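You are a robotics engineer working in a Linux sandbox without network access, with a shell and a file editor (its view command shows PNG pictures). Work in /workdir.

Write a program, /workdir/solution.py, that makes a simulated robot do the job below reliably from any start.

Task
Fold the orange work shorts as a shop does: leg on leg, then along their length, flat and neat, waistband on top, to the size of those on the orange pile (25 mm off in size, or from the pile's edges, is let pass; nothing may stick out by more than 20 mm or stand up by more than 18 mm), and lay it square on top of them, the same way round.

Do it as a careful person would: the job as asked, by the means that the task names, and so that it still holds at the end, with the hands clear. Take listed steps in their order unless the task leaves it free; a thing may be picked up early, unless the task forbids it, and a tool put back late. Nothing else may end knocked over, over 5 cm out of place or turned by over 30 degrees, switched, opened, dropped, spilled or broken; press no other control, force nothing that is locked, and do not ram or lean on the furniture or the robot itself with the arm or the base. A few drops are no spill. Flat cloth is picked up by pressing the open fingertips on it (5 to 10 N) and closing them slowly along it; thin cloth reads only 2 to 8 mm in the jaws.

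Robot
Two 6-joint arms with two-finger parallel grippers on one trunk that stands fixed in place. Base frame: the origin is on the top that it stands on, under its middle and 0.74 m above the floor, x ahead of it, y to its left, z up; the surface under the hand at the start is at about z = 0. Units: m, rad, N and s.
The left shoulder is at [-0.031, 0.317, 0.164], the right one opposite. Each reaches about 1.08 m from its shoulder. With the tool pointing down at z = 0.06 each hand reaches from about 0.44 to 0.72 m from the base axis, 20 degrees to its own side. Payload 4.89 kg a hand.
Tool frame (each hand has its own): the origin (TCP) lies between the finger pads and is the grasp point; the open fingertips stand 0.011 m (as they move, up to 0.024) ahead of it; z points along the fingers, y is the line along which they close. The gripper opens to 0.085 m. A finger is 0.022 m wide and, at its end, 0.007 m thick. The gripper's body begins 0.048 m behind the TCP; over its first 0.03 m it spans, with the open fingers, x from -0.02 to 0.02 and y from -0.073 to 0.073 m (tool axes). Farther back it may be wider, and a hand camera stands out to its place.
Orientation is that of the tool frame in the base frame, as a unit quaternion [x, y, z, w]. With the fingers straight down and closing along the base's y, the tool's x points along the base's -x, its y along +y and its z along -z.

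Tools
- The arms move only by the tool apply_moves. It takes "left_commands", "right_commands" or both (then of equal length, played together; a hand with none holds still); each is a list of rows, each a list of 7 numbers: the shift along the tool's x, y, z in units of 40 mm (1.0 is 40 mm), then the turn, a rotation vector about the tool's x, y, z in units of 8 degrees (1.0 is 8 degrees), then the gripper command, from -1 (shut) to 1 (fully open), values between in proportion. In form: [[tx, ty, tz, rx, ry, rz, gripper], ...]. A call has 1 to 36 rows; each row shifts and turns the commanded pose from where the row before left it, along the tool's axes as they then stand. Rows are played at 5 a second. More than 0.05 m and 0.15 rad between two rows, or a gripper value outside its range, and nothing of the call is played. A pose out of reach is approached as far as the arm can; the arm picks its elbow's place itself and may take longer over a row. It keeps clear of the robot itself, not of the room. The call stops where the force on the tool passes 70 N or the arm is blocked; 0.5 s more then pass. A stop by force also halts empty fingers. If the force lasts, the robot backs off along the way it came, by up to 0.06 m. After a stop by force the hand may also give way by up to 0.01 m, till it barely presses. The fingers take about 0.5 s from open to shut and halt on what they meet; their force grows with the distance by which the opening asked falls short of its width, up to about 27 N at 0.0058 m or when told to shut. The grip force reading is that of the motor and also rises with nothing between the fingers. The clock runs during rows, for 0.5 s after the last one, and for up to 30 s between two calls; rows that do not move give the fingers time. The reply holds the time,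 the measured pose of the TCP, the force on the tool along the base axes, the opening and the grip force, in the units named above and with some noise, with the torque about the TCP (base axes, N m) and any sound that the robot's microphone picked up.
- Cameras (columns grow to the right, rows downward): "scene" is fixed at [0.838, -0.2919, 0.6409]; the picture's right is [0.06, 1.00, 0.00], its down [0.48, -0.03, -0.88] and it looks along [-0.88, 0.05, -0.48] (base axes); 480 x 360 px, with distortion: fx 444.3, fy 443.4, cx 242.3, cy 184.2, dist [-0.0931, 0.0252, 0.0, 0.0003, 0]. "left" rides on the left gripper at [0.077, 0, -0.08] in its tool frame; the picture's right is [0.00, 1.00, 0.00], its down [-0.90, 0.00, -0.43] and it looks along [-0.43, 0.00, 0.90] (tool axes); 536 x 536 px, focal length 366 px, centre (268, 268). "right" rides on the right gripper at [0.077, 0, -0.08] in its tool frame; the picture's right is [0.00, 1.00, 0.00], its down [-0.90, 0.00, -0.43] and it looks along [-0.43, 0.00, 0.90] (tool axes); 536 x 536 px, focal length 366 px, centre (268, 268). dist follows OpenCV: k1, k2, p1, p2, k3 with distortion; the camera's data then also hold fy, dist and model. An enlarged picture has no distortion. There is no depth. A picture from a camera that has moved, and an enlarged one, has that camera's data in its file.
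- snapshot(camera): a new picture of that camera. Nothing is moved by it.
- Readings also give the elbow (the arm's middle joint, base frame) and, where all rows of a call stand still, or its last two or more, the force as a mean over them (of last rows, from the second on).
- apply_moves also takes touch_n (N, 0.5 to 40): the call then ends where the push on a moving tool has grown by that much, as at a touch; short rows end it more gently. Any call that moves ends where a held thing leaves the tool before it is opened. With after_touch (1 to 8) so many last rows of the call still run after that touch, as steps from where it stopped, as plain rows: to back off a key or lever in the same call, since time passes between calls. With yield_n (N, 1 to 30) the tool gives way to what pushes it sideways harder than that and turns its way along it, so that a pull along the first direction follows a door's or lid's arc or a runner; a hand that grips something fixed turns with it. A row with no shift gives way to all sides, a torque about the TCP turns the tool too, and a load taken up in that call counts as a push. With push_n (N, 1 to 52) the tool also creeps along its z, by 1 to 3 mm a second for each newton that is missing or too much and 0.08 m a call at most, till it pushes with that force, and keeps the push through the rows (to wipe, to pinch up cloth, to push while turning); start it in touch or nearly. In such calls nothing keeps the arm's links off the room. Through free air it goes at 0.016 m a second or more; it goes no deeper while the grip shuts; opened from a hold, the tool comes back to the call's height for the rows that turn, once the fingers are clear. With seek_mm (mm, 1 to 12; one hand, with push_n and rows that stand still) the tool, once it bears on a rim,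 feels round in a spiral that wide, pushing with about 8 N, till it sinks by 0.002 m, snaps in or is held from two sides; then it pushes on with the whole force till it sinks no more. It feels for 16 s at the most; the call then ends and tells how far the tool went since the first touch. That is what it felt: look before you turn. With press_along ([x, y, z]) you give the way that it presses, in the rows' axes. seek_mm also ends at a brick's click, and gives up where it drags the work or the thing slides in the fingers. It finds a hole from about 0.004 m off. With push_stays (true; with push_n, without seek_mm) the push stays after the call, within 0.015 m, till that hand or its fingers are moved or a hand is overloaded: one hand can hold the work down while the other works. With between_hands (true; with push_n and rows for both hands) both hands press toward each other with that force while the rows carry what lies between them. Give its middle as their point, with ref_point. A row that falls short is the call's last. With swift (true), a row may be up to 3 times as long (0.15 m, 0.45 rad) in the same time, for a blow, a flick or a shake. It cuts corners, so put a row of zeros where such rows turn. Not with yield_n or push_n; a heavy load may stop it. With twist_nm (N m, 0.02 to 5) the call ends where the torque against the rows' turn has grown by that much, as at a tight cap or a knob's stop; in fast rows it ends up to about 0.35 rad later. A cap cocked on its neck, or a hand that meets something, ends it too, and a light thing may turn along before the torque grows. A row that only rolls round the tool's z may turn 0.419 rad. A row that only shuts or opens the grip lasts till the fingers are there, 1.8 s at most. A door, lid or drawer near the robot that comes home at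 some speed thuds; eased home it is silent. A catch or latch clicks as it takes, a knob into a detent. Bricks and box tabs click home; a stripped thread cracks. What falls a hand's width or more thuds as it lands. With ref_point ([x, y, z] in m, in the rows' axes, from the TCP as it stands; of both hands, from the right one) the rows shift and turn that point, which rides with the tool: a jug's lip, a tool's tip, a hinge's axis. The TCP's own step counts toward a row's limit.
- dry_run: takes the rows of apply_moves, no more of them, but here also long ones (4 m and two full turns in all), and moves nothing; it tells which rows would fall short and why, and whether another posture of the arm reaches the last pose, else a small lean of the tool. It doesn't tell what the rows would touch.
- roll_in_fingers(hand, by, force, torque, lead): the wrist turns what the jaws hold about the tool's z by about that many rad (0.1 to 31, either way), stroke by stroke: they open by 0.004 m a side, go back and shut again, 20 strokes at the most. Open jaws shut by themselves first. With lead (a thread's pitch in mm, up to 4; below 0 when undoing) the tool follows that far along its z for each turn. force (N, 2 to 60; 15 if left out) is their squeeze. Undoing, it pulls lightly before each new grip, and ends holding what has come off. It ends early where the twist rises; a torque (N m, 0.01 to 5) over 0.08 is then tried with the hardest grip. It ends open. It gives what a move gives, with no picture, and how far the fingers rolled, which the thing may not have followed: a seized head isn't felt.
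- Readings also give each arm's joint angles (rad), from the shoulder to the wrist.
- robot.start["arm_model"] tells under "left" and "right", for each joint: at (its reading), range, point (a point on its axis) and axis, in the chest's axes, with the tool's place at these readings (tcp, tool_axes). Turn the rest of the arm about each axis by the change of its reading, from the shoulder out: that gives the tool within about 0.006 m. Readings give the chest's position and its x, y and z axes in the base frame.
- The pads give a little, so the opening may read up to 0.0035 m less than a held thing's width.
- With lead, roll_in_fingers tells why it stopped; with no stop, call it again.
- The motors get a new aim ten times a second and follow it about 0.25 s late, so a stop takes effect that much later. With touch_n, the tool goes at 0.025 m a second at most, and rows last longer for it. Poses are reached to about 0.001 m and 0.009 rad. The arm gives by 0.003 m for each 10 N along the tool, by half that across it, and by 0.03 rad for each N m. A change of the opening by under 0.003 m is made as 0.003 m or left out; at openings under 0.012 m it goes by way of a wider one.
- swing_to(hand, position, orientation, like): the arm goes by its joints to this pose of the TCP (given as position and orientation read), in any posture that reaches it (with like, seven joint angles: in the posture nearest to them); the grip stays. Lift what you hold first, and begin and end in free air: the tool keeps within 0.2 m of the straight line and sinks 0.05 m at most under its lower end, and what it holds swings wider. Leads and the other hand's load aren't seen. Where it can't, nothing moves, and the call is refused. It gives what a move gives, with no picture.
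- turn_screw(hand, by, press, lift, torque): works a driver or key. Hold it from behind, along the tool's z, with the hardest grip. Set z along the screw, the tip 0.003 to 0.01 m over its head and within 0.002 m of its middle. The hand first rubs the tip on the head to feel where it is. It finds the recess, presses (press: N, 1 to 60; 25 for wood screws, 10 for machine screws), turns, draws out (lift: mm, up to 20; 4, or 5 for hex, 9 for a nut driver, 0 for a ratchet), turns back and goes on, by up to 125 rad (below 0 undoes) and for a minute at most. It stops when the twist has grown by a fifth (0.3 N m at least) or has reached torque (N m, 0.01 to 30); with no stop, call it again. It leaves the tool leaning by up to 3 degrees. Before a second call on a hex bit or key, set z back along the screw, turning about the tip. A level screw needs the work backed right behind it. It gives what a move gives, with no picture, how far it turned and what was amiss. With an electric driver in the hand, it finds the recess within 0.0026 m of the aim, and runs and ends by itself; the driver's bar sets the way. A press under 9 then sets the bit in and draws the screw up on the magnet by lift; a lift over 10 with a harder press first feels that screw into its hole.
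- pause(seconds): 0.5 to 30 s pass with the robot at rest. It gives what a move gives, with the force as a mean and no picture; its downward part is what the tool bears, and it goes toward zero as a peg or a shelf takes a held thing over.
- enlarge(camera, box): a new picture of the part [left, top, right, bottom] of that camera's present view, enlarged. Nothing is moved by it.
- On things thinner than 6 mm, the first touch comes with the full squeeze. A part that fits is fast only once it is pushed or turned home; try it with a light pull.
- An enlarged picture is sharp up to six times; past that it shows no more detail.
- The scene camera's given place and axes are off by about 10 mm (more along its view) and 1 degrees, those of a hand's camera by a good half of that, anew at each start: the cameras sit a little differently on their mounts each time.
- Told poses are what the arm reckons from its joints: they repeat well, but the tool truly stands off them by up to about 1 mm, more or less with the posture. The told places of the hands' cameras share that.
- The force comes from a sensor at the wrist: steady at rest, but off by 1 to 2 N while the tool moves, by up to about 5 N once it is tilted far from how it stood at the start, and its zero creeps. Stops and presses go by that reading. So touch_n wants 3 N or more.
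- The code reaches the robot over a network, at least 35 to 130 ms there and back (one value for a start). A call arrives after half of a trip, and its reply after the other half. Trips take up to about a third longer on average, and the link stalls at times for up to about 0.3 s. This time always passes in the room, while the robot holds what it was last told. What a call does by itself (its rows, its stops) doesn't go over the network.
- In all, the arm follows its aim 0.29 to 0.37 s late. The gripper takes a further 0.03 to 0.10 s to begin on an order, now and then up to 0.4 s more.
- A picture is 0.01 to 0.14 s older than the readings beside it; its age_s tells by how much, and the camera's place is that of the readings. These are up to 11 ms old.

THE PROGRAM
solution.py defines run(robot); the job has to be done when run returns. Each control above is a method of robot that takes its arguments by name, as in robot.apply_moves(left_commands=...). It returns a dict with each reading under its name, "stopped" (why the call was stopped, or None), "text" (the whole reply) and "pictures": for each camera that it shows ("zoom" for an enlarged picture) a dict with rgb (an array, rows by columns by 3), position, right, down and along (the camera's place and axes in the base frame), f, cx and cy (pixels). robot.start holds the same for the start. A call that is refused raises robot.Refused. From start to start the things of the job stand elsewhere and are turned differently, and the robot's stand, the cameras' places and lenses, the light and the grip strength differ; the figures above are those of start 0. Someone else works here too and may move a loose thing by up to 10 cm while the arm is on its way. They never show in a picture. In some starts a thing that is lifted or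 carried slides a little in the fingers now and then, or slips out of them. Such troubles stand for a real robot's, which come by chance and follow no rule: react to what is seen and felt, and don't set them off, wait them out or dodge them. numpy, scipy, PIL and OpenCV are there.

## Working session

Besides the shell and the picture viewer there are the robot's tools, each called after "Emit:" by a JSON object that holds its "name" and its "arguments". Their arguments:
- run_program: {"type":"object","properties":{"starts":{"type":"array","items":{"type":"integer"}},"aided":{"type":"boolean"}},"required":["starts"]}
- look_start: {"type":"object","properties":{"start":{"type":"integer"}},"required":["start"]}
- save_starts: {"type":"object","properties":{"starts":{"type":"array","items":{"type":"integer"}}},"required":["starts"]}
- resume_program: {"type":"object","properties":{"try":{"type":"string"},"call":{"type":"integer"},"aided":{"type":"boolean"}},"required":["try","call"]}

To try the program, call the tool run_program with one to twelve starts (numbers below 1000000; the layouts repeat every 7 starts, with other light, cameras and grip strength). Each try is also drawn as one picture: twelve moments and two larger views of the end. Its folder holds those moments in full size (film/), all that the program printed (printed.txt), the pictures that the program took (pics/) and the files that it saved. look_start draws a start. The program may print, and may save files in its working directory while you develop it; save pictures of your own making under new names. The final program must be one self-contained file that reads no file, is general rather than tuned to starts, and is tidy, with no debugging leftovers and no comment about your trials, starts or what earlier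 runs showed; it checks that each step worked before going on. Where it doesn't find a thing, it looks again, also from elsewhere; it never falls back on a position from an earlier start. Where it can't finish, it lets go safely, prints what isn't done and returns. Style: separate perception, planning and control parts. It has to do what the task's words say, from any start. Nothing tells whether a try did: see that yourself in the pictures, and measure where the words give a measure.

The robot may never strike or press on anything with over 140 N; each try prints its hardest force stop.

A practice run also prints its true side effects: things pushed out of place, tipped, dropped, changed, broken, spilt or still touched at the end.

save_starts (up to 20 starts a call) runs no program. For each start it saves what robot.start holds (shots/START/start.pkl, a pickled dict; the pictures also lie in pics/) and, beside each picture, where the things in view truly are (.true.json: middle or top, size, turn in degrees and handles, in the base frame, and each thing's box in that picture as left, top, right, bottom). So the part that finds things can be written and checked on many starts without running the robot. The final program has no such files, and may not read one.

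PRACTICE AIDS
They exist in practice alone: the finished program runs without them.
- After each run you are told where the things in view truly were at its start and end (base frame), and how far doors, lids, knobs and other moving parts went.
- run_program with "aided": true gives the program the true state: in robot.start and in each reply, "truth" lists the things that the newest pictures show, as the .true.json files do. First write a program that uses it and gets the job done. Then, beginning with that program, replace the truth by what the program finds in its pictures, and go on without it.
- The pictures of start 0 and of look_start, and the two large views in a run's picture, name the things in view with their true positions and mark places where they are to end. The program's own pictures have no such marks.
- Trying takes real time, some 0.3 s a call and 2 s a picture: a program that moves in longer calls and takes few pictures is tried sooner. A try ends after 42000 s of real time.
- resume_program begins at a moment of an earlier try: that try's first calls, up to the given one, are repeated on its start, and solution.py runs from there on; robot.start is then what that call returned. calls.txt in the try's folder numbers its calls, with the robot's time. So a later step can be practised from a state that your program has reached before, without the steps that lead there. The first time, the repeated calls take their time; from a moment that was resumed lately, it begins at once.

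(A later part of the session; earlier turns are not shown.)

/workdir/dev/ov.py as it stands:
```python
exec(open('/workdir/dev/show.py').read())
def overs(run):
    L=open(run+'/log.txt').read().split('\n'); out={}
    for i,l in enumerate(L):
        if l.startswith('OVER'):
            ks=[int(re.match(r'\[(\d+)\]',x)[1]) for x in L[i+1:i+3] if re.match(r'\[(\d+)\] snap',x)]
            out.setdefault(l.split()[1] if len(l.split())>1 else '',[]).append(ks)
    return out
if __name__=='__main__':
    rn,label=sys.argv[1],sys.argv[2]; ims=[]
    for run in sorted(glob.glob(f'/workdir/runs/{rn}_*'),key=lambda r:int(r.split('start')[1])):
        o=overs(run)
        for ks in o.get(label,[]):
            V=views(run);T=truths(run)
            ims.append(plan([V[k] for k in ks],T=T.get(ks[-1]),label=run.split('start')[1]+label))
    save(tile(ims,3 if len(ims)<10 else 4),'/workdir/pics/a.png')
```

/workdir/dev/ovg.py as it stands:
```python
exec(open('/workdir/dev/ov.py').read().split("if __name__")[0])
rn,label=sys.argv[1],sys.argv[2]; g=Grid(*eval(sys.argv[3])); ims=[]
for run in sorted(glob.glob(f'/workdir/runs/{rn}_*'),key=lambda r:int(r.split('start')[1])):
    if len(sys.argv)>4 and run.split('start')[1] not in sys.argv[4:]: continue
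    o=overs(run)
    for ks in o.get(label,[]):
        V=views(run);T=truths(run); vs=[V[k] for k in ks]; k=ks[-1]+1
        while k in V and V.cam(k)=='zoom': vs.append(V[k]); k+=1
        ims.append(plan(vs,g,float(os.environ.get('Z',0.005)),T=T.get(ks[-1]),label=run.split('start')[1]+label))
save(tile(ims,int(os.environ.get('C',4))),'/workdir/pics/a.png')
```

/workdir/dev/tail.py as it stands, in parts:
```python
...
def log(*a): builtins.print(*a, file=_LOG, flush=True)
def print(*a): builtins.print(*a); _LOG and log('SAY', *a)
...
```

View /workdir/pics/a.png

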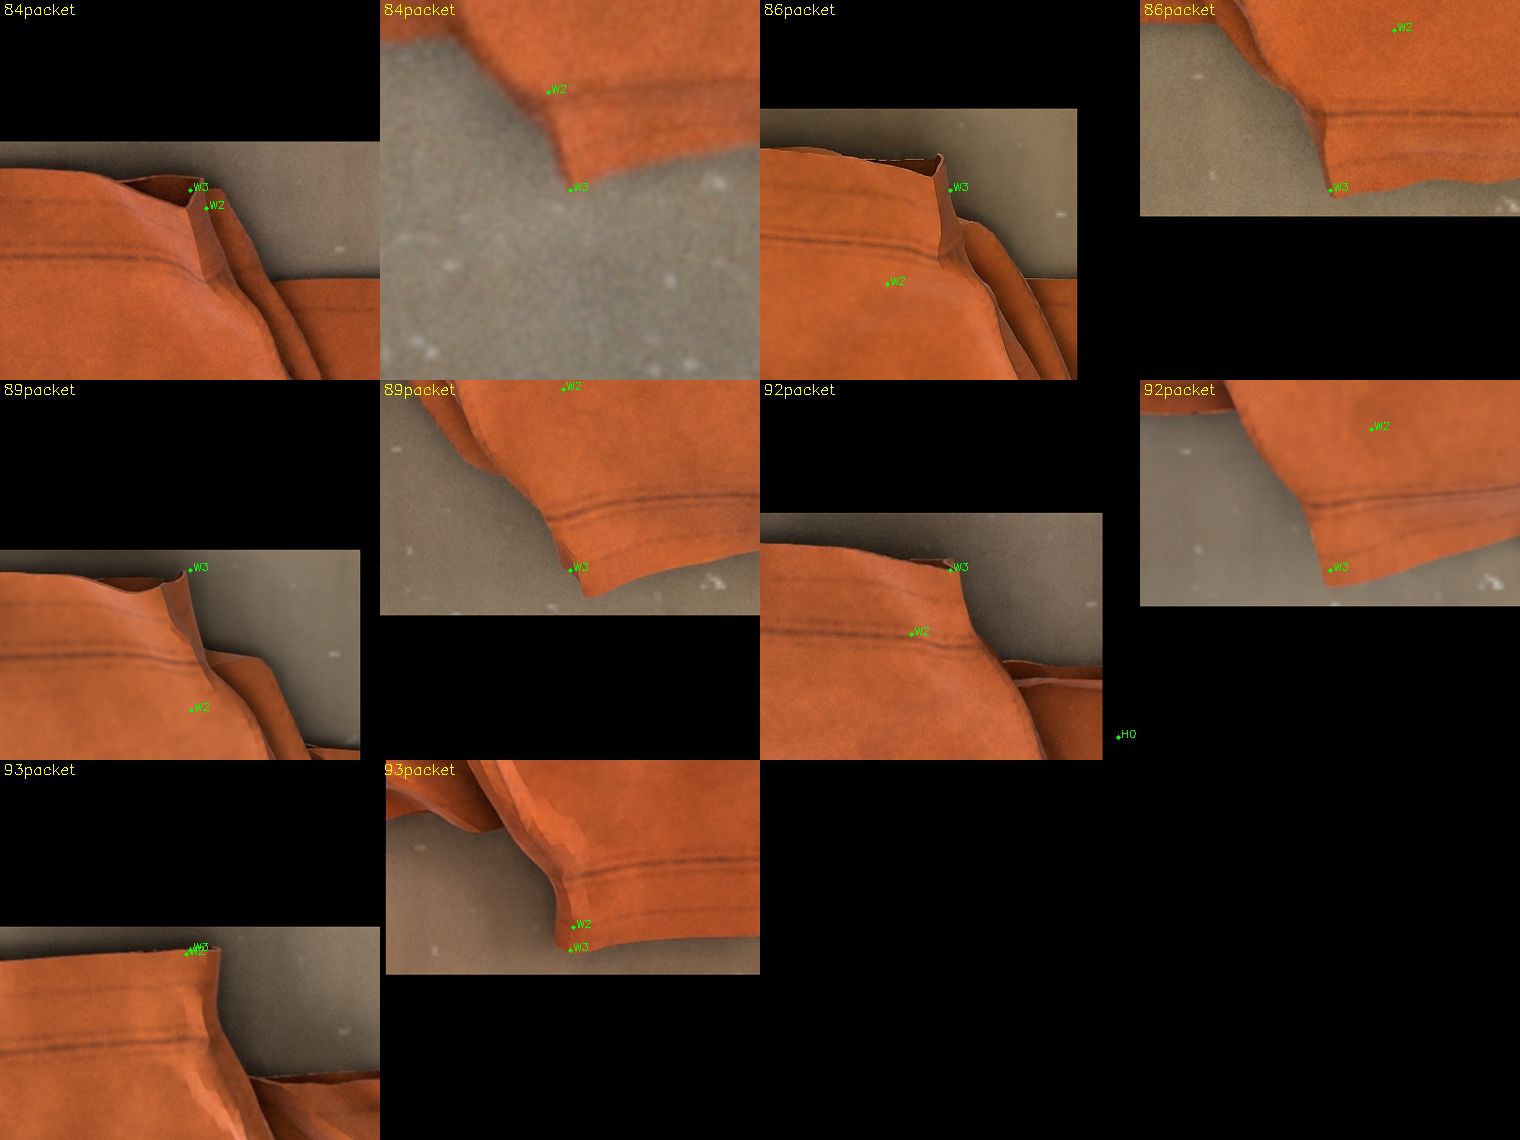

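```bash
cd /workdir; cut -c1-210 runs/017_start84/log.txt | sed 's/  */ /g' | head -100; cat runs/017_start84/calls.txt | head -130 | cut -c1-100 | awk 'NR%1==0' | tr '\n' ';'
```

```text
[1] t=1.3 (3 rows 1.3s, real 5) | l [ 0.466 -0.089 0.421] F[0.0, -0.1, -0.7] g85.1 | r [ 0.423 -0.488 0.421] F[-0.2, 0.2, -0.8] g85.1 
[2] t=3.4 (7 rows 2.1s, real 8) | l [0.35 0.199 0.301] F[0.3, -0.5, 0.4] g85.1 | r [ 0.251 -0.621 0.481] F[0.4, 0.5, -0.4] g85.1 
[3] snap left H [[0.02, -0.175, 0.001], [0.109, -0.068, 0.002]] W [[0.053, -0.143, 0.029], [0.187, -0.122, 0.002]] C [0.156, -0.108, 0.002] top 0.094
[4] snap right H [[0.02, -0.175, 0.001], [0.109, -0.068, 0.002]] W [[0.053, -0.143, 0.029], [0.187, -0.122, 0.002]] C [0.156, -0.108, 0.002] top 0.094
[5] t=5.6 (7 rows 2.2s, real 8) | l [0.331 0.22 0.252] F[0.2, -0.4, 0.1] g85.1 | r [ 0.358 -0.299 0.271] F[-0.2, -0.4, 0.1] g85.1 
[6] snap left H [[0.02, -0.175, 0.001], [0.109, -0.068, 0.002]] W [[0.053, -0.143, 0.029], [0.187, -0.122, 0.002]] C [0.156, -0.108, 0.002] top 0.094
[7] snap right H [[0.02, -0.175, 0.001], [0.109, -0.068, 0.002]] W [[0.053, -0.143, 0.029], [0.187, -0.122, 0.002]] C [0.156, -0.108, 0.002] top 0.094
[8] t=7.9 (7 rows 2.3s, real 10) | l [0.33 0.22 0.5 ] F[0.6, -0.2, -0.3] g85.1 | r [ 0.331 -0.221 0.501] F[0.3, -0.1, -0.4] g85.1 
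[9] snap left H [[0.02, -0.175, 0.001], [0.109, -0.068, 0.002]] W [[0.053, -0.143, 0.029], [0.187, -0.122, 0.002]] C [0.156, -0.108, 0.002] top 0.094
[10] snap right H [[0.02, -0.175, 0.001], [0.109, -0.068, 0.002]] W [[0.053, -0.143, 0.029], [0.187, -0.122, 0.002]] C [0.156, -0.108, 0.002] top 0.094
WAIST None None
GRASP right [ 0.176 -0.156] 0.051
[11] t=10.9 (2 rows 3.0s, real 11) | l [0.36 0.301 0.432] F[-0.3, -0.4, 0.6] g85.1 | r [ 0.331 -0.221 0.501] F[0.0, -0.2, -0.4] g85.1 
[12] t=14.6 (15 rows 3.7s, real 146) | l [0.36 0.301 0.432] F[-0.1, -0.4, 0.4] g85.1 | r [ 0.176 -0.155 0.029] F[-3.1, -0.3, 9.6] g20.7 
[13] t=19.1 (19 rows 4.5s, real 239) | l [ 0.359 -0.001 0.361] F[0.0, 0.3, -0.2] g85.1 | r [ 0.407 -0.561 0.221] F[-0.1, 0.9, -1.4] g7.6 
[14] snap left H [[0.443, -0.344, 0.002], [0.44, -0.15, 0.015]] W [[0.454, -0.436, 0.061], [0.441, -0.538, 0.194]] C [0.438, -0.516, 0.198] top 0.233
TIP [ 0.439 -0.157] right short L 0.50 H1 0.007 H0 0.187
[15] t=22.9 (14 rows 3.8s, real 198) | l [ 0.44 -0.18 0.026] F[1.1, 0.7, 5.6] g8.7 | r [ 0.408 -0.561 0.222] F[-0.6, 0.7, -1.3] g7.6 
[16] t=24.9 (7 rows 2.0s, real 113) | l [ 0.44 -0.18 0.026] F[-0.4, -0.6, 4.9] g8.7 | r [ 0.429 -0.45 0.351] F[0.3, 0.3, -0.7] g85.1 
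[17] t=29.8 (21 rows 4.9s, real 191) | l [0.399 0.72 0.262] F[0.0, -0.9, -0.9] g8.4 | r [ 0.36 -0. 0.363] F[0.1, -0.4, -0.1] g85.1 
[18] snap right H [[0.3, 0.124, 0.031], [0.402, 0.744, 0.247]] W [[0.3, 0.426, 0.01], [0.25, 0.214, 0.005]] C [0.337, 0.371, 0.004] top 0.258
TIP [0.308 0.131] left long L 0.71 H0 0.011 W3 0.101
[19] t=33.4 (14 rows 3.6s, real 139) | l [0.4 0.719 0.262] F[-0.3, -0.9, -1.1] g8.4 | r [0.316 0.154 0.025] F[-0.3, 0.9, 2.5] g3.1 
[20] t=36.1 (9 rows 2.7s, real 112) | l [0.491 0.27 0.542] F[-0.1, -0.7, -1.1] g8.4 | r [ 0.492 -0.269 0.542] F[-0.2, 1.1, -1.6] g3.1 
[21] t=38.6 (3 rows 2.5s, real 96) | l [0.491 0.315 0.544] F[0.0, -2.4, -1.7] g8.4 | r [ 0.489 -0.315 0.543] F[0.1, 2.3, -1.4] g3.1 
SPAN 0.63
[22] t=42.5 (15 rows 3.9s, real 157) | l [0.169 0.202 0.261] F[-0.5, -0.4, -0.1] g85.1 | r [ 0.171 -0.199 0.261] F[-0.1, 0.2, -0.9] g85.1 
[23] t=44.2 (5 rows 1.7s, real 30) | l [0.35 0.15 0.46] F[-0.1, 0.2, -0.5] g85.1 | r [ 0.35 -0.15 0.461] F[-0.3, -0.2, -0.4] g85.1 
OVER HH
[24] snap left H [[0.221, -0.267, 0.009], [0.235, 0.291, 0.016]] W [[0.453, 0.163, 0.005], [0.45, -0.203, 0.009]] C [0.46, -0.022, 0.002] top 0.061
[25] snap right H [[0.221, -0.267, 0.009], [0.235, 0.291, 0.016]] W [[0.453, 0.163, 0.005], [0.45, -0.203, 0.009]] C [0.46, -0.022, 0.002] top 0.061
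WAIST [ 0.457 -0.02 ] 180.0 None
[26] t=48.9 (15 rows 4.7s, real 145) | l [0.431 0.159 0.027] F[-0.3, -3.9, 10.7] g6.7 | r [ 0.429 -0.199 0.026] F[-1.5, 5.9, 9.9] g3.1 
[27] t=51.4 (8 rows 2.5s, real 127) | l [0.451 0.162 0.549] F[-0.4, -2.7, -1.4] g2.8 | r [ 0.454 -0.16 0.549] F[-0.1, 2.7, -2.1] g3.1 
[28] t=52.7 (2 rows 1.3s, real 62) | l [0.45 0.165 0.551] F[0.1, -3.1, -1.1] g2.8 | r [ 0.453 -0.163 0.55 ] F[-0.1, 2.8, -0.9] g3.1 stopped in row 1 (left hand): the force on the tool changed by as much 
SPAN 0.328
[29] t=55.2 (9 rows 2.5s, real 96) | l [0.451 0.165 0.55 ] F[-0.4, -3.4, -1.1] g2.8 | r [ 0.453 -0.163 0.55 ] F[-0.2, 3.2, -0.9] g3.1 
[30] t=59.3 (17 rows 4.1s, real 133) | l [0.136 0.155 0.039] F[0.7, -0.7, 0.7] g2.8 | r [ 0.133 -0.168 0.04 ] F[0.7, 0.6, 0.4] g3.1 
[31] t=61.8 (8 rows 2.5s, real 59) | l [0.125 0.155 0.09 ] F[-0.3, -0.3, -0.5] g40.0 | r [ 0.125 -0.165 0.09 ] F[0.3, 0.3, -0.5] g39.5 
[32] t=64.0 (8 rows 2.2s, real 8) | l [0.319 0.15 0.462] F[-0.4, -0.4, -0.4] g85.1 | r [ 0.321 -0.151 0.46 ] F[-0.2, 0.5, -0.5] g85.1 
OVER flat
[33] snap left H [[0.566, -0.299, 0.013], [0.585, 0.275, 0.004]] W [[0.11, 0.151, 0.009], [0.109, -0.175, 0.011]] C [0.104, -0.011, 0.004] top 0.028
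[34] snap right H [[0.566, -0.299, 0.013], [0.585, 0.275, 0.004]] W [[0.11, 0.151, 0.009], [0.109, -0.175, 0.011]] C [0.104, -0.011, 0.004] top 0.028
FLAT [ 0.107 -0.009] -0.0 0.015 lack [-0.001 0.007 0.001 0.015 0.002 0.012 0. 0.012 0.004 0.007 -0.01 0.004] crotch 0.287 top 0.028 Wz [0.009 0.011]
[35] t=69.3 (18 rows 5.3s, real 70) | l [ 0.487 -0.288 0.026] F[-0.2, 1.4, 7.0] g4.8 | r [ 0.212 -0.218 0.027] F[1.5, -1.2, 11.8] g2.5 
[36] t=73.4 (17 rows 4.1s, real 106) | l [0.486 0.255 0.031] F[0.5, 0.6, 0.9] g4.8 | r [0.209 0.155 0.034] F[1.0, -0.3, 0.9] g2.5 
[37] t=75.8 (8 rows 2.4s, real 51) | l [0.48 0.318 0.098] F[1.2, 0.4, -0.6] g39.5 | r [0.213 0.142 0.098] F[-0.1, 0.2, -1.0] g40.0 
[38] t=78.2 (9 rows 2.4s, real 7) | l [0.35 0.28 0.461] F[0.0, -0.1, -0.1] g85.1 | r [ 0.35 -0.02 0.461] F[-0.3, 0.5, -0.2] g85.1 
OVER half
[39] snap left H [[0.556, 0.272, 0.027], [0.581, 0.282, 0.006]] W [[0.11, 0.15, 0.008], [0.114, 0.15, 0.018]] C [0.102, -0.014, 0.006] top 0.036
[40] snap right H [[0.556, 0.272, 0.027], [0.581, 0.282, 0.006]] W [[0.11, 0.15, 0.008], [0.114, 0.15, 0.018]] C [0.102, -0.014, 0.006] top 0.036
STRIP True [ 0.104 -0.015] -0.7 excess [-0.005 -0.009 -0.001 0.002 0.005 0.016] [-0.002 -0.008] [0.305 0.475] H,W,C [ 0.293 0.448 0.303 0.473 0.165 0.004 0.165 0.008 0.001 -0.002] z [0.027 0.006 0.00
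[49] t=84.6 (22 rows 6.4s, real 89) | l [0.37 0.224 0.028] F[-3.0, -2.3, 13.2] g13.7 | r [0.37 0.009 0.029] F[1.0, 1.1, 9.6] g12.0 
[50] t=88.3 (15 rows 3.7s, real 127) | l [0.48 0.296 0.319] F[-1.2, -0.6, -1.0] g6.7 | r [0.261 0.297 0.317] F[1.0, 0.1, -1.4] g7.3 
[51] t=91.0 (10 rows 2.7s, real 104) | l [0.482 0.053 0.044] F[-1.5, 0.6, 0.8] g6.7 | r [0.262 0.053 0.045] F[1.2, 0.9, 0.1] g6.7 
[52] t=93.5 (8 rows 2.5s, real 71) | l [0.485 0.018 0.096] F[-0.6, -0.5, -0.5] g50.4 | r [0.26 0.018 0.096] F[0.0, 0.2, -1.1] g50.4 
[53] t=96.0 (9 rows 2.5s, real 8) | l [0.38 0.319 0.462] F[0.1, -0.3, -0.6] g84.8 | r [0.379 0.02 0.462] F[-0.3, 0.1, 0.0] g84.8 
OVER packet
[54] snap left H [[0.514, 0.192, 0.001], [0.541, 0.252, 0.012]] W [[0.408, 0.28, 0.001], [0.398, 0.298, 0.05]] C [0.248, 0.308, 0.007] top 0.058
[55] snap right H [[0.514, 0.192, 0.001], [0.541, 0.252, 0.012]] W [[0.408, 0.28, 0.001], [0.398, 0.298, 0.05]] C [0.248, 0.308, 0.007] top 0.058
PACKET True [0.245 0.306] -92.1 [-0.004 -0.003] [0.3 0.275] H,W,C [ 0.273 0.104 0.297 0.043 0.163 0.02 0.153 0.003 0.002 -0.002] z [0.001 0.012 0.001 0.05 0.007] top 0.058 open 0.3 box [ 0.297 0.04
[64] t=98.0 (2 rows 2.0s, real 4) | l [0.359 0.36 0.432] F[0.1, -0.1, -0.3] g84.8 | r [0.379 0.02 0.462] F[0.2, -0.1, -0.2] g84.8 
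[65] t=101.3 (13 rows 3.3s, real 11) | l [0.36 0.36 0.432] F[-0.1, -0.2, -0.7] g84.8 | r [ 0.253 -0.621 0.465] F[0.5, 0.8, -0.1] g84.8 
[66] snap right H [[0.514, 0.192, 0.001], [0.541, 0.252, 0.012]] W [[0.408, 0.28, 0.001], [0.398, 0.298, 0.05]] C [0.248, 0.308, 0.007] top 0.058
PILE [ 0.203 -0.685] 5.5 0.95 ([0.207, -0.687, 0.024], 6.0)
[67] t=104.3 (11 rows 3.0s, real 8) | l [0.36 0.36 0.432] F[0.1, 0.2, -0.2] g84.8 | r [ 0.031 -0.701 0.02 ] F[0.1, 0.5, 0.1] g84.8 
[68] t=108.2 (12 rows 3.9s, real 18) | l [0.36 0.36 0.432] F[0.2, -0.1, -0.3] g84.8 | r [ 0.184 -0.678 0.214] F[-0.2, 0.3, -0.6] g84.8 
[69] t=111.2 (7 rows 3.0s, real 10) | l [0.36 0.36 0.432] F[0.0, -0.1, -0.2] g84.8 | r [ 0.354 -0.629 0.461] F[-0.3, 0.2, -0.5] g84.8 
[70] snap right H [[0.514, 0.192, 0.001], [0.541, 0.252, 0.012]] W [[0.408, 0.28, 0.001], [0.398, 0.298, 0.05]] C [0.248, 0.308, 0.007] top 0.058
PILE [ 0.353 -0.67 ] 4.1 0.97 ([0.356, -0.673, 0.024], 5.0)
[71] t=113.8 (9 rows 2.6s, real 8) | l [0.36 0.36 0.432] F[0.2, -0.3, -0.4] g84.8 | r [ 0.367 -0.859 0.018] F[0.1, 0.2, 0.0] g84.8 
[72] t=119.3 (20 rows 5.5s, real 31) | l [0.36 0.36 0.432] F[0.2, -0.3, -0.2] g84.8 | r [ 0.363 -0.364 0.213] F[0.1, 0.0, -0.4] g84.8 
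[73] t=121.1 (5 rows 1.8s, real 6) | l [0.36 0.36 0.432] F[0.2, -0.3, -0.1] g84.8 | r [ 0.361 -0.122 0.461] F[-0.1, 0.2, -0.4] g84.8 
[74] snap right H [[0.514, 0.192, 0.001], [0.541, 0.252, 0.012]] W [[0.408, 0.28, 0.001], [0.398, 0.298, 0.05]] C [0.248, 0.308, 0.007] top 0.058
PILE [ 0.351 -0.175] 1.8 0.93 ([0.355, -0.177, 0.024], 2.0)
[75] t=126.3 (18 rows 5.2s, real 132) | l [0.266 0.05 0.031] F[1.2, 0.4, 14.2] g9.5 | r [0.483 0.052 0.032] F[0.8, -2.9, 15.1] g10.4 
[76] t=131.1 (15 rows 4.8s, real 186) | l [ 0.485 -0.049 0.357] F[-0.3, -1.1, -1.4] g7.6 | r [ 0.491 -0.269 0.359] F[0.0, 1.8, -1.2] g7.3 
[77] t=133.7 (10 rows 2.6s, real 118) | l [ 0.231 -0.055 0.077] F[1.3, -2.4, 0.7] g7.6 | r [ 0.243 -0.272 0.079] F[1.4, 3.7, 2.1] g7.6 
[78] t=136.0 (8 rows 2.3s, real 83) | l [ 0.194 -0.053 0.127] F[0.4, 0.4, -0.4] g50.1 | r [ 0.222 -0.262 0.126] F[-0.5, 0.1, 0.2] g50.4 
[79] t=139.1 (12 rows 3.1s, real 10) | l [ 0.38 -0.026 0.461] F[-0.3, -0.1, -0.2] g83.7 | r [ 0.383 -0.323 0.46 ] F[-0.1, 0.2, -0.5] g83.2 
OVER placed
[80] snap left H [[0.365, -0.307, 0.033], [0.435, -0.327, 0.039]] W [[0.47, -0.219, 0.041], [0.468, -0.191, 0.071]] C [0.475, -0.037, 0.043] top 0.08
[81] snap right H [[0.365, -0.307, 0.033], [0.435, -0.327, 0.039]] W [[0.47, -0.219, 0.041], [0.468, -0.191, 0.071]] C [0.475, -0.037, 0.043] top 0.08
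PLACED 0.019 [ 0.001 -0.004] [0.318 0.287] H,W,C [0.286 0.125 0.308 0.055 0.201 0.017 0.173 0.018 0.02 0.006] z [0.033 0.039 0.041 0.071 0.043] top 0.08 open 0.3 box [0.02 0.006 0.006 0.265 0.279 0.273 0.308 
[90] t=141.8 (5 rows 2.7s, real 6) | l [0.358 0.42 0.363] F[0.1, -0.4, -0.3] g83.7 | r [ 0.383 -0.323 0.46 ] F[-0.1, 0.2, -0.4] g83.2 
[91] t=145.4 (15 rows 3.6s, real 11) | l [0.359 0.42 0.363] F[-0.1, -0.3, -0.1] g83.7 | r [0.345 0.016 0.02 ] F[-0.1, 0.3, 0.4] g83.2 
[92] t=150.5 (21 rows 5.1s, real 96) | l [0.359 0.42 0.363] F[-0.2, -0.2, -0.4] g83.7 | r [ 0.335 -0.488 0.212] F[-0.2, 0.2, 0.0] g83.2 
[93] t=152.1 (5 rows 1.6s, real 5) | l [0.359 0.42 0.363] F[0.1, -0.6, -0.7] g83.7 | r [ 0.336 -0.629 0.461] F[0.1, 0.6, 0.2] g83.2 
[94] snap right H [[0.348, -0.809, 0.033], [0.417, -0.83, 0.039]] W [[0.455, -0.722, 0.041], [0.454, -0.694, 0.07]] C [0.464, -0.54, 0.042] top 0.08
PILE [ 0.343 -0.675] 1.2 0.51 ([0.341, -0.677, 0.024], 1.0)
[95] t=155.2 (10 rows 3.1s, real 8) | l [0.359 0.42 0.363] F[-0.1, -0.4, -0.1] g83.7 | r [ 0.51 -0.672 0.019] F[-0.1, 0.4, 0.1] g83.2 
[96] t=158.3 (12 rows 3.1s, real 42) | l [0.359 0.42 0.363] F[0.0, -0.3, -0.4] g83.7 | r [ 0.372 -0.668 0.212] F[-0.1, 0.0, -0.6] g83.2 
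[97] t=160.4 (7 rows 2.1s, real 6) | l [0.359 0.42 0.363] F[-0.3, -0.6, -0.5] g83.7 | r [ 0.251 -0.636 0.461] F[0.1, 0.0, -0.6] g83.2 
[98] snap right H [[0.236, -0.825, 0.033], [0.309, -0.835, 0.04]] W [[0.329, -0.723, 0.041], [0.325, -0.695, 0.07]] C [0.31, -0.541, 0.041] top 0.079
PILE [ 0.214 -0.693] 10.4 0.55 ([0.21, -0.696, 0.024], 10.0)
SAY The shorts lie folded on the pile.
OVER end
[99] snap right H [[0.236, -0.825, 0.033], [0.309, -0.835, 0.04]] W [[0.329, -0.723, 0.041], [0.325, -0.695, 0.07]] C [0.31, -0.541, 0.041] top 0.079
END {'name': 'orange work shorts', 'centre': [0.179, -0.686, 0.043], 'corners': [[0.309, -0.835, 0.04], [0.308, -0.539, 0.05], [0.052, -0.571, 0.055], [0.089, -0.843, 0.055]], 'top_z': 0.079, 'own_corners': [[0
1 1.3 s apply_moves;2 3.4 s apply_moves;3 3.5 s snapshot;4 3.5 s snapshot;5 5.6 s apply_moves;6 5.7 s snapshot;7 5.8 s snapshot;8 7.9 s apply_moves;9 7.9 s snapshot;10 8.0 s snapshot;11 10.9 s apply_moves;12 14.6 s apply_moves;13 19.1 s apply_moves;14 19.1 s snapshot;15 22.9 s apply_moves;16 24.9 s apply_moves;17 29.8 s apply_moves;18 29.8 s snapshot;19 33.4 s apply_moves;20 36.1 s apply_moves;21 38.6 s apply_moves;22 42.5 s apply_moves;23 44.2 s apply_moves;24 44.2 s snapshot;25 44.3 s snapshot;26 48.9 s apply_moves;27 51.4 s apply_moves;28 52.7 s apply_moves;29 55.2 s apply_moves;30 59.3 s apply_moves;31 61.8 s apply_moves;32 64.0 s apply_moves;33 64.1 s snapshot;34 64.2 s snapshot;35 69.3 s apply_moves;36 73.4 s apply_moves;37 75.8 s apply_moves;38 78.2 s apply_moves;39 78.3 s snapshot;40 78.3 s snapshot;41 78.6 s enlarge;42 78.7 s enlarge;43 78.7 s enlarge;44 78.8 s enlarge;45 78.9 s enlarge;46 79.0 s enlarge;47 79.0 s enlarge;48 79.1 s enlarge;49 84.6 s apply_moves;50 88.3 s apply_moves;51 91.0 s apply_moves;52 93.5 s apply_moves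;53 96.0 s apply_moves;54 96.0 s snapshot;55 96.1 s snapshot;56 96.2 s enlarge;57 96.2 s enlarge;58 96.3 s enlarge;59 96.4 s enlarge;60 96.6 s enlarge;61 96.7 s enlarge;62 96.8 s enlarge;63 96.8 s enlarge;64 98.0 s apply_moves;65 101.3 s apply_moves;66 101.3 s snapshot;67 104.3 s apply_moves;68 108.2 s apply_moves;69 111.2 s apply_moves;70 111.2 s snapshot;71 113.8 s apply_moves;72 119.3 s apply_moves;73 121.1 s apply_moves;74 121.2 s snapshot;75 126.3 s apply_moves;76 131.1 s apply_moves;77 133.7 s apply_moves;78 136.0 s apply_moves;79 139.1 s apply_moves;80 139.2 s snapshot;81 139.2 s snapshot;82 139.3 s enlarge;83 139.4 s enlarge;84 139.5 s enlarge;85 139.6 s enlarge;86 139.6 s enlarge;87 139.7 s enlarge;88 139.8 s enlarge;89 139.8 s enlarge;90 141.8 s apply_moves;91 145.4 s apply_moves;92 150.5 s apply_moves;93 152.1 s apply_moves;94 152.4 s snapshot;95 155.2 s apply_moves;96 158.3 s apply_moves;97 160.4 s apply_moves;98 160.4 s snapshot;99 160.7 s snapshot;
```

```bash
cd /workdir; cat > dev/ww.py <<'EOF'
exec(open('/workdir/dev/ov.py').read().split("if __name__")[0])
for rn in sys.argv[1:]:
  for run in sorted(glob.glob(f'/workdir/runs/{rn}_*'),key=lambda r:int(r.split('start')[1])):
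    L=open(run+'/log.txt').read().split('\n'); out=[]
    for i,l in enumerate(L):
        if l.startswith('OVER') and i+1<len(L):
            m=re.search(r'H (\[\[.*?\]\]) W (\[\[.*?\]\]) C (\[.*?\]) top (\S+)',L[i+1])
            if not m: continue
            H,W,C=map(lambda x:np.array(eval(x)),m.groups()[:3]); lab=(l.split()+[''])[1]
            out.append(f"{lab}: WC {np.linalg.norm(W[0,:2]-C[:2])*1000:.0f},{np.linalg.norm(W[1,:2]-C[:2])*1000:.0f} z {W[0,2]*1000:.0f},{W[1,2]*1000:.0f},{C[2]*1000:.0f} top {float(m[4])*1000:.0f}")
    print(rn,run.split('start')[1],' | '.join(out))
EOF
python3 dev/ww.py 014 015 016 017; ls dev/old
```

```text
014 0 
014 2 
014 3 
014 4 
014 5 
014 6 
015 60 HH: WC 177,182 z 5,10,4 top 56 | flat: WC 169,186 z 11,21,11 top 43 | half: WC 163,184 z 11,23,11 top 63
015 61 HH: WC 186,181 z 8,17,2 top 60 | flat: WC 172,179 z 29,26,12 top 40 | half: WC 169,147 z -90,-89,-38 top 54
015 62 HH: WC 185,182 z 9,15,6 top 48 | flat: WC 184,179 z 29,19,13 top 46
015 63 HH: WC 180,148 z 4,1,2 top 49 | flat: WC 189,159 z 23,28,12 top 40 | half: WC 81,42 z 28,13,3 top 59
015 64 HH: WC 185,175 z 6,5,3 top 55 | flat: WC 181,182 z 29,21,14 top 32 | half: WC 90,53 z 18,3,3 top 52
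015 65 HH: WC 184,162 z 12,6,4 top 51 | flat: WC 185,160 z 22,32,8 top 35 | half: WC 32,44 z 32,7,19 top 50
015 66 HH: WC 139,175 z 2,16,1 top 71
015 67 HH: WC 181,157 z 8,1,6 top 56 | flat: WC 182,154 z 21,19,10 top 42 | half: WC 176,134 z -49,-14,-50 top 56
015 68 HH: WC 186,186 z 10,15,4 top 58 | flat: WC 188,173 z 21,27,15 top 39 | half: WC 164,162 z -66,-27,-32 top 52
015 69 HH: WC 184,187 z 4,17,3 top 47 | flat: WC 173,172 z 26,18,7 top 42 | half: WC 119,75 z 21,12,3 top 57
015 70 HH: WC 187,181 z 8,14,7 top 59 | flat: WC 183,180 z 25,20,11 top 44 | half: WC 173,152 z -129,-122,-77 top 47
015 71 HH: WC 180,177 z 5,18,7 top 43 | flat: WC 178,99 z 31,26,7 top 60 | half: WC 178,99 z 31,25,7 top 62
016 72 HH: WC 185,168 z 7,16,1 top 42 | flat: WC 188,170 z 36,36,11 top 37 | half: WC 158,170 z 13,40,21 top 47 | after: WC 174,169 z 4,1,6 top 74
016 73 HH: WC 185,178 z 5,15,4 top 58 | flat: WC 179,172 z 21,32,21 top 41 | flat: WC 166,190 z 39,20,13 top 39 | HH: WC 184,183 z 4,10,1 top 67
016 74 HH: WC 181,177 z 3,8,2 top 55 | flat: WC 186,177 z 36,35,10 top 37 | half: WC 181,153 z 30,10,5 top 37 | packet: WC 190,146 z 12,32,8 top 44 | placed: WC 150,87 z 1,51,52 top 81 | pile: WC 157,111 z 1,49,65 top 81
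016 75 HH: WC 185,177 z 7,17,2 top 62 | flat: WC 183,176 z 21,24,27 top 33 | flat: WC 192,169 z 15,36,14 top 46 | HH: WC 188,179 z 5,13,2 top 75
016 76 HH: WC 178,171 z 8,5,2 top 46 | flat: WC 190,173 z 37,38,11 top 39 | after: WC 192,162 z 36,33,6 top 36
016 77 HH: WC 178,177 z 6,17,2 top 59 | flat: WC 178,168 z 13,33,14 top 42 | flat: WC 182,165 z 9,31,14 top 40 | flat: WC 182,164 z 11,32,14 top 42
016 78 HH: WC 181,176 z 6,8,2 top 53 | flat: WC 191,173 z 33,36,6 top 38 | half: WC 180,177 z 19,34,18 top 41 | packet: WC 189,162 z 14,41,14 top 43 | placed: WC 187,162 z 52,72,49 top 74 | pile: WC 188,162 z 50,71,47 top 73
016 79 HH: WC 184,176 z 6,20,3 top 57 | flat: WC 174,164 z 29,25,3 top 39 | flat: WC 171,185 z 13,11,3 top 36 | half: WC 170,154 z 11,24,6 top 41 | packet: WC 182,159 z 10,22,7 top 43 | placed: WC 181,161 z 45,54,40 top 63 | pile: WC 181,160 z 44,54,39 top 62
016 80 HH: WC 182,177 z 5,7,2 top 55 | flat: WC 190,171 z 38,35,10 top 38 | HH: WC 192,156 z 7,1,2 top 48
016 81 HH: WC 181,152 z 4,1,1 top 53 | flat: WC 175,161 z 28,9,3 top 46 | after: WC 179,169 z 22,7,5 top 45 | flat: WC 180,167 z 21,13,8 top 42
016 82 HH: WC 139,140 z 2,5,1 top 69 | HH: WC 117,140 z 1,17,6 top 82
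016 83 HH: WC 186,181 z 9,11,1 top 34 | flat: WC 185,181 z 37,23,41 top 44 | after: WC 145,189 z 30,26,20 top 58 | HH: WC 152,185 z 23,6,19 top 48
017 84 HH: WC 185,181 z 5,9,2 top 61 | flat: WC 162,164 z 9,11,4 top 28 | half: WC 164,164 z 8,18,6 top 36 | packet: WC 162,150 z 1,50,7 top 58 | placed: WC 182,154 z 41,71,43 top 80 | end: WC 183,155 z 41,70,41 top 79
017 85 HH: WC 183,189 z 6,16,2 top 57 | flat: WC 165,163 z 8,8,2 top 32 | flat: WC 179,173 z 8,6,2 top 34 | after: WC 178,166 z 11,5,2 top 34 | flat: WC 180,165 z 11,6,2 top 29 | after: WC 178,161 z 12,4,2 top 29 | flat: WC 187,167 z 12,4,2 top 41 | flat: WC 180,161 z 12,6,2 top 42 | end: WC 180,161 z 12,6,2 top 42
017 86 HH: WC 182,181 z 3,17,2 top 53 | flat: WC 165,171 z 9,9,5 top 28 | half: WC 162,160 z 8,28,13 top 42 | packet: WC 153,166 z 1,44,9 top 53 | placed: WC 147,173 z 30,72,35 top 81 | clear: WC 147,173 z 30,72,35 top 81 | after: WC 128,90 z 4,10,12 top 122 | end: WC 128,90 z 4,10,12 top 122
017 87 HH: WC 189,174 z 9,21,2 top 51 | flat: WC 168,172 z 14,10,3 top 48 | after: WC 168,177 z 11,9,3 top 47 | flat: WC 175,183 z 21,11,3 top 30 | flat: WC 169,182 z 23,11,3 top 35 | flat: WC 163,179 z 29,11,3 top 36 | flat: WC 162,178 z 29,12,3 top 36 | HH: WC 133,165 z 1,7,4 top 41 | end: WC 133,165 z 1,7,4 top 41
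017 88 HH: WC 191,177 z 7,19,2 top 48 | flat: WC 173,159 z 11,20,4 top 28 | flat: WC 182,155 z 14,25,3 top 34 | flat: WC 185,153 z 16,28,3 top 37 | flat: WC 184,140 z 15,32,3 top 41 | after: WC 90,121 z -739,-738,-738 top -645 | end: WC 90,121 z -739,-738,-738 top -645
017 89 HH: WC 185,169 z 2,1,2 top 53 | flat: WC 165,140 z 6,11,3 top 35 | flat: WC 172,150 z 5,9,3 top 37 | half: WC 166,152 z 5,20,13 top 43 | packet: WC 146,130 z 3,33,1 top 51 | placed: WC 177,144 z 37,70,41 top 86 | clear: WC 177,144 z 37,70,41 top 86 | after: WC 96,64 z 4,31,2 top 99 | end: WC 96,64 z 4,31,2 top 99
017 90 HH: WC 183,185 z 7,17,2 top 51 | flat: WC 169,169 z 8,9,3 top 38 | after: WC 67,67 z 35,5,43 top 104 | after: WC 82,165 z -739,-739,-739 top -663 | end: WC 82,165 z -739,-739,-739 top -663
017 91 HH: WC 184,179 z 11,12,2 top 62 | flat: WC 163,166 z 9,9,3 top 38 | flat: WC 167,172 z 12,8,3 top 28 | flat: WC 164,168 z 12,9,3 top 29 | flat: WC 165,170 z 15,14,3 top 28 | after: WC 15,103 z 11,1,10 top 121 | HH: WC 154,125 z 10,2,9 top 52 | end: WC 154,125 z 10,2,9 top 52
017 92 HH: WC 178,177 z 8,6,2 top 59 | flat: WC 152,155 z 9,14,5 top 33 | flat: WC 172,165 z 10,9,2 top 32 | half: WC 163,166 z 11,31,16 top 43 | packet: WC 157,165 z 1,49,10 top 59 | placed: WC 175,161 z 42,75,50 top 85 | end: WC 175,161 z 42,74,47 top 84
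017 93 HH: WC 183,186 z 4,8,2 top 49 | flat: WC 165,187 z 17,11,3 top 38 | flat: WC 172,186 z 15,9,3 top 30 | flat: WC 172,190 z 16,8,3 top 33 | flat: WC 180,189 z 11,12,3 top 31 | half: WC 178,179 z 9,21,6 top 34 | packet: WC 179,180 z 9,20,7 top 41 | placed: WC 177,178 z 40,53,35 top 69 | end: WC 179,179 z 40,52,35 top 67
017 94 HH: WC 125,101 z 2,2,1 top 71 | HH: WC 119,121 z 8,2,2 top 52 | HH: WC 183,184 z 3,12,8 top 57 | flat: WC 165,155 z 10,22,2 top 26 | flat: WC 171,170 z 10,9,2 top 32 | end: WC 171,170 z 10,9,2 top 32
017 95 HH: WC 161,179 z 1,13,2 top 65 | after: WC 188,118 z 4,1,3 top 81 | HH: WC 191,167 z 4,20,2 top 44 | flat: WC 169,161 z 9,17,3 top 41 | flat: WC 173,164 z 6,4,3 top 32 | flat: WC 172,168 z 7,6,3 top 38 | flat: WC 180,169 z 14,7,3 top 36 | end: WC 180,169 z 14,7,3 top 36
job.py
move.py
```

```bash
cd /workdir; grep -n "def \|^[A-Z_]* *=" runs/016_start72/solution.py | sed -n 60,140p; awk '/def spread|def waist_grips|def hang_by_waist|def lay_flat|def variant/,/^$/' runs/016_start72/solution.py
```

```text
324:    def at(self, uv):
327:    def own(self, xy):
334:    def __init__(self, mask, grid):
343:    def outside(self, xy):
347:    def fit(self, shape, angles=range(0, 360, 5)):
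361:        def misfit(x):
367:    def span(self, frame, v):
373:    def inner_hems(self, frame, margin=0.035):
391:def patches(views, grid=BENCH, z=0.004):
396:REST = {h: [pose()] for h in HANDS}
398:    def __init__(s, robot):
400:    def look(s, hand):
402:    def both(s): return [s.look(h) for h in HANDS]
403:    def zooms(s, view, size=170):
411:    def survey(s):
419:    def pinch(s, spots, gap=0.07, z=0.0, via=None, lean=None):
426:    def release_rows(s, z=0.004, gap=0.045):
428:    def overview(s, zoom=False, label='', y=0.0, x=0.35, via=None):
434:    def tip(s, views, direction, y0=-0.45, x0=0.12):
440:    def stretch(s, most, force=5):
444:    def shake(s, hands, dx=0.04):
447:    def scene(s, label): log('SCENE', label); s.robot.snapshot(camera='scene')
448:def yaw_near(yaw, hand): return -90 * SIDE[hand] + wrap(yaw + 90 * SIDE[hand])
449:def chain(*steps): return {h: [st[h] for st in steps] for h in steps[0]}
450:def pair(x, y, z, half, **kw): return {h: pose((x, y + SIDE[h] * half), z, **kw) for h in HANDS}
451:def left_of(v): return np.array([-v[1], v[0]])
452:def to_waistband(job, xy, z, yaw):
473:TABLE = Grid(-0.2, 0.57, -1.04, 0.1, 0.002)
474:BASE = {h: np.array([0.06, 0.42 * SIDE[h]]) for h in HANDS}
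476:def roomy(hand, xy, lean=(0, 0)):
480:def scoop(edge, inward, yaw, bite=0.022, lean=(0, 0), z=0.0):
483:def pinch(job, grips, via=None):
490:def carry(job, paths, speed, held=None, **kw):
495:def let_go(job, z, away, gap, then=None):
499:def drop(job):
503:TRAIL = {'right': [pose((0.33, -0.03), 0.68, 90, (0, 25)), pose((0.35, -0.075), 0.56, lean=(0, 15)), pose((0.41, -0.56), 0.2, lean=(0, 0))],
505:def untangle(job, views):
524:def spread(job, patch, F, k):
536:def flatness(patch):
543:def valley(job, patch, F, k):
555:def box(F): return F.at((0.1535, 0.134)), wrap(F.angle + 180)
556:def find_pile(job, xy, yaw, via=()):
559:def pile_in(views, job):
562:def shove(job, start, goal, turn, half, offset, yaw, lean, z=0.006):
565:    def at(t, back, z):
571:def fetch(job, park_y):
578:def hang_and_lay(job, grips, inner, target, level, k, label):
582:    def bar(xy, z, angle, lean=0):
585:    def over(v, z, lean=0): return bar(target.at((0.03 + width / 2, v)), z + level, a1, lean)
592:def centre_edge(patch, F, top, bottom):
597:def put_back(job, pile, home):
603:def measure(job, F, label):
605:def run(robot):
625:def rest(job, patch, flat, k):
def spread(job, patch, F, k):
    a = job.arms; grips = {}; ends = patch.span(F, 0.025); sign = 1 if F.u[1] > 0 else -1
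    for h in HANDS:
        s = SIDE[h] * sign; u = np.clip(ends[s > 0], -0.185, 0.185)
        grips[h] = scoop(F.at((u, 0.027)), -s * F.u, 0) if k % 2 else Grip(F.at((u - s * 0.02, 0.036)), yaw_near(bearing(-s * F.u), h), gap=0.045)
    pinch(job, grips)
    half = np.linalg.norm(grips['left'].xy - grips['right'].xy) / 2 - 0.015 * (k % 2)
    carry(job, chain({h: pose(g.xy + SIDE[h] * np.array([0, -0.015 * (k % 2)]), 0.1) for h, g in grips.items()}, {h: pose((0.45, SIDE[h] * half), 0.53, 0 if k % 2 else -90 * SIDE[h], (0, 0)) for h in HANDS}), 0.4)
    half = (job.stretch(0.39, 4) - 0.008) / 2; job.shake(HANDS); log('HANG'); job.both()
    end = {h: pose((0.135, SIDE[h] * half - 0.005), 0.016, lean=(0, 10 * SIDE[h])) for h in HANDS}
    carry(job, chain(pair(0.545, -0.005, 0.50, half), pair(0.55, -0.005, 0.44, half), pair(0.33, -0.005, 0.245, half), end), 0.3)
    let_go(job, 0.005, {h: np.array([-0.01, 0.012 * SIDE[h]] if k % 2 else [-0.03, 0.0]) for h in HANDS}, 0.04)
def flatness(patch):
    F, score = patch.fit(BODY_SHAPE, range(-30, 31, 5))
    if F is None: return None, 1
    short = np.array([np.interp(v, *SEAM.T[::-1]) - np.array(patch.span(F, v)) * (-1, 1) for v in (0.025, 0.15, 0.22, 0.28, 0.34)])
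    found = patch.inner_hems(F); crotch = F.own(found[0]) if found else np.zeros(2)
    log('FLAT', F.origin, round(F.angle, 1), round(score, 2), 'short', short.ravel(), 'crotch', crotch)
    return F, max(short.max(), 0.288 - crotch[1])
def valley(job, patch, F, k):
    a = job.arms; vs = dict(zip(('right', 'left'), ((0.027, 0.33), (0.027, 0.38), (0.10, 0.38))[k % 3])); bite = (0.018, 0.026)[k // 6]
    grips, paths = {}, {}
    for h, v in vs.items():
        lo, hi = patch.span(F, v); lean = (-12 if v < 0.05 else -2, 0) if h == 'right' else (5, 0)
        inward = F.u
        grips[h] = scoop(F.at((lo, v)), inward, 180 if h == 'right' else 0, bite, lean)
        start, goal = F.at((lo + bite, v)), F.at((hi - bite - 0.008, v)); r = np.linalg.norm(goal - start) / 2
        paths[h] = [pose(p := start + (goal - start) * (1 - np.cos(t)) / 2, 0.014 + 0.85 * r * np.sin(t), lean=(lean[0], (22 if h == 'right' else -30) * t / np.pi)) for t in np.linspace(0, np.pi, 9)[1:]]
    pinch(job, grips, {'right': [pose((0.2, -0.2), 0.3, 150)], 'left': [pose((0.46, 0.0), 0.33, -20)]})
    carry(job, paths, 0.25)
    let_go(job, 0.008, {'left': 0.035 * F.u, 'right': 0.012 * F.u}, 0.04, {'left': (0, 0), 'right': (0.01, -0.03)})
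def box(F): return F.at((0.1535, 0.134)), wrap(F.angle + 180)
def find_pile(job, xy, yaw, via=()):
    a = job.arms; a.move({'right': [*via, pose(xy, 0.45, yaw, (0, 0), OPEN)]}, 0.6, then={'right': [pose()]})
    return pile_in([job.look('right')], job)
def pile_in(views, job):
    F, score = max((p.fit(PILE_SHAPE) for p in patches(views, TABLE, 0.026)[:2]), key=lambda f: f[1]); log('PILE', *box(F), round(score, 2), job.robot.pile and (job.robot.pile['centre'], job.robot.pile['yaw'] + 90))
    return F
def shove(job, start, goal, turn, half, offset, yaw, lean, z=0.006):
    """start, goal: centre and bearing of the pile; turn: which way it is pushed"""
    a = job.arms
    def at(t, back, z):
        centre = start[0] + t * (goal[0] - start[0]); angle = start[1] + t * (goal[1] - start[1]); way = heading(angle + turn)
        xy = centre - (half + 0.011 + back) * way + offset * left_of(way)
        return pose(xy, z, angle + yaw, roomy('right', xy, lean * way) , OPEN)
    a.move({'right': [at(0, 0.02, 0.2), at(0, 0.02, 0.07)]}, 0.5, then={'right': [at(0, 0.02, 0.03), at(0, 0.02, z), pose()]})
    a.move({'right': [at(t, 0, z) for t in np.linspace(0, 1, 6)]}, 0.2, then={'right': [pose(), pose(), at(1, 0.012, z + 0.003), at(1, 0.02, 0.04), at(1, 0.02, 0.1)]})
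def fetch(job, park_y):
    F = find_pile(job, (0.25, -0.62), -90, [pose((0.38, -0.2), 0.4, -60)]); home = box(F)
    lane = np.array([0.355, home[0][1] + (0.355 - home[0][0]) * np.tan(np.radians(home[1] / 2))]), 0.0
    shove(job, home, lane, 0, 0.139, 0, 0, 0)
    F = find_pile(job, (0.36, -0.62), -90, [pose(z=0.2)])
    shove(job, box(F), (np.array([0.36, park_y]), 0.0), 90, 0.1585, -0.015, -90, 5)
    return home, find_pile(job, (0.37, park_y + 0.04), -90, [pose(z=0.2)])
def hang_and_lay(job, grips, inner, target, level, k, label):
    """grips on the fold line; `inner` is the hand at the centre fold; target: the frame of the packet to be"""
    a = job.arms; outer = OTHER[inner]; line = grips[outer].xy - grips[inner].xy
    width = np.linalg.norm(line) + 0.002; middle = np.mean([g.xy for g in grips.values()], 0); a0 = bearing(line); a1 = a0 + wrap(bearing(target.u) - a0)
    def bar(xy, z, angle, lean=0):
        places = {inner: xy - width / 2 * heading(angle), outer: xy + width / 2 * heading(angle)}
        return {h: pose(p, z, angle, roomy(h, p, lean * target.v)) for h, p in places.items()}
    def over(v, z, lean=0): return bar(target.at((0.03 + width / 2, v)), z + level, a1, lean)
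    start = target.at((0.03 + width / 2, 0)); half_way = (middle + start) / 2; half_way[0] = min(half_way[0], 0.4)
    carry(job, chain({h: pose(z=0.15) for h in HANDS}, bar(middle, 0.33, a0), bar(half_way, 0.35, (a0 + a1) / 2), over(0.0, 0.32)), 0.3, then=REST)
    log('HANG'); job.both(); job.scene(label)
    tilt = -20 * ((k // 2) % 2)
    carry(job, chain(over(-0.03, 0.27), over(0.117, 0.16), over(0.257, 0.02, tilt)), 0.25)
    let_go(job, level + 0.01, {h: 0.025 * target.v for h in HANDS}, 0.05)
def centre_edge(patch, F, top, bottom):
    """Turns the frame so that u = 0 runs along the centre fold, and v = 0 along the waist edge."""
    vs = np.linspace(top, bottom, 8); slope, offset = np.polyfit(vs, [patch.span(F, v)[0] for v in vs], 1)
    G = Frame(F.at((offset, 0)), bearing(F.v + slope * F.u)); own = G.own(patch.points)
    return Frame(G.at((0, np.mean([own[np.abs(own[:, 0] - u) < 0.004, 1].min() for u in (0.03, 0.07, 0.11, 0.14)]))), G.angle)
def put_back(job, pile, home):
    lane = np.array([0.335, home[0][1] + (0.335 - home[0][0]) * np.tan(np.radians(home[1] / 2))]), 0.0
    shove(job, box(pile), lane, -90, 0.1585, 0, -90, 10, 0.008)
    F = find_pile(job, (0.36, -0.62), -90, [pose(z=0.2)])
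    shove(job, box(F), home, 180, 0.139, -0.015, 0, 4, 0.008)
    find_pile(job, (0.2, -0.62), -90, [pose(z=0.25)]); log('OVER pile'); job.zooms(job.look('right')); job.scene('end'); log('END', job.robot.truth, job.robot.pile)
def measure(job, F, label):
    T = job.robot.truth; log(label, 'H,W,C', F.own(np.r_[job.robot.corners()[:, :2], [T['neck'][:2]]]).ravel(), 'top', T['top_z'], {k: v for k, v in T.items() if k in ('size', 'open')})
def run(robot):
    robot = Spy(robot); job = Job(robot); a = job.arms; k = start_no() % 12
    views = job.survey(); tangles = lays = 0; flat = None
    while flat is None:
        try:
            patch = patches(views)[0]; F, score = patch.fit(WAIST_SHAPE); log('WAIST', F and F.origin, F and F.angle, score)
            if score < 0.68 or abs(F.u[1]) < 0.6:
                tangles += 1
                if tangles > 2: return
                untangle(job, views); views = job.overview(False, 'HH'); continue
            lays += 1; spread(job, patch, F, k)
            views = job.overview(False, 'flat', x=0.32, via={h: [pose((0.2, 0.17 * SIDE[h]), 0.25)] for h in HANDS})
            patch = patches(views)[0]; F, error = flatness(patch)
            if error < (0.018, 0.025, 0.04)[lays - 1]: flat = F
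            elif lays == 3: return
        except Mishap as e:
            log('MISHAP', e); drop(job); views = job.overview(False, 'after')
            if tangles + lays > 4: return
    try: rest(job, patch, flat, k)
    except Mishap as e: log('MISHAP', e); drop(job); job.overview(False, 'after')
def rest(job, patch, flat, k):
    a = job.arms
    valley(job, patch, flat, k)
    views = job.overview(True, 'half', 0.13, via={'right': [pose((0.22, 0.08), 0.3)], 'left': [pose((0.44, 0.33), 0.3)]})
    strip = patches(views, z=0.008)[0]; F = centre_edge(strip, flat, 0.03, 0.25); log('STRIP', F.origin, F.angle, *[np.array(strip.span(F, v)) for v in (0.15, 0.28, 0.34, 0.44)]); measure(job, F, 'HALF')
    lo, hi = strip.span(F, 0.275); inset = (0.025, 0.035)[k % 2]
    grips = {'right': Grip(F.at((0.028, 0.278)), bearing(F.u), z=0.001), 'left': Grip(F.at((hi - inset, 0.278)), bearing(F.u), z=0.001)}
    pinch(job, grips, {'right': [pose(z=0.3, yaw=90)], 'left': [pose(z=0.3, yaw=90)]})
    target = Frame((0.245, 0.30), -90)
    hang_and_lay(job, grips, 'right', target, 0.0, k, 'cross')
    views = job.overview(True, 'packet', 0.17, x=0.38, via={'right': [pose((0.28, -0.05), 0.3)], 'left': [pose((0.48, 0.2), 0.33)]})
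    packet = patches(views, z=0.012)[0]; F = centre_edge(packet, target, 0.03, 0.22); own = F.own(packet.points)
    log('PACKET', F.origin, F.angle, 'u', own[:, 0].min(), own[:, 0].max(), 'v', own[:, 1].min(), own[:, 1].max()); measure(job, F, 'FIRST')
    a.move({'left': pose((0.36, 0.36), 0.42)}, 0.6)
    home, pile = fetch(job, min(-0.14, packet.points[:, 1].min() - 0.2))
    hi = packet.span(F, own[:, 1].max() - 0.04)[1]; grips = {}
    for h, u in (('left', 0.03), ('right', hi - 0.035)):
        edge = own[np.abs(own[:, 0] - u) < 0.008, 1].max(); grips[h] = scoop(F.at((u, edge)), -F.v, 0, (0.026, 0.036)[(k // 4) % 2], z=0.001)
    pinch(job, grips, {'left': [pose((0.28, 0.2), 0.3, 0)], 'right': [pose((0.47, -0.05), 0.3, 0)]})
    hang_and_lay(job, grips, 'left', pile, 0.032, k, 'second')
    job.overview(True, 'placed', box(pile)[0][1], x=0.38, via={h: [pose(z=0.25)] for h in HANDS}); measure(job, pile, 'PLACED')
    a.move({'left': pose((0.36, 0.42), 0.35), 'right': pose(z=0.35)}, 0.6)
    put_back(job, pile, home)
```

```bash
cd /workdir; C=5 python3 dev/ovg.py 016 flat "0.04,0.62,-0.36,0.36,0.002"
```

```text
(no output)
```

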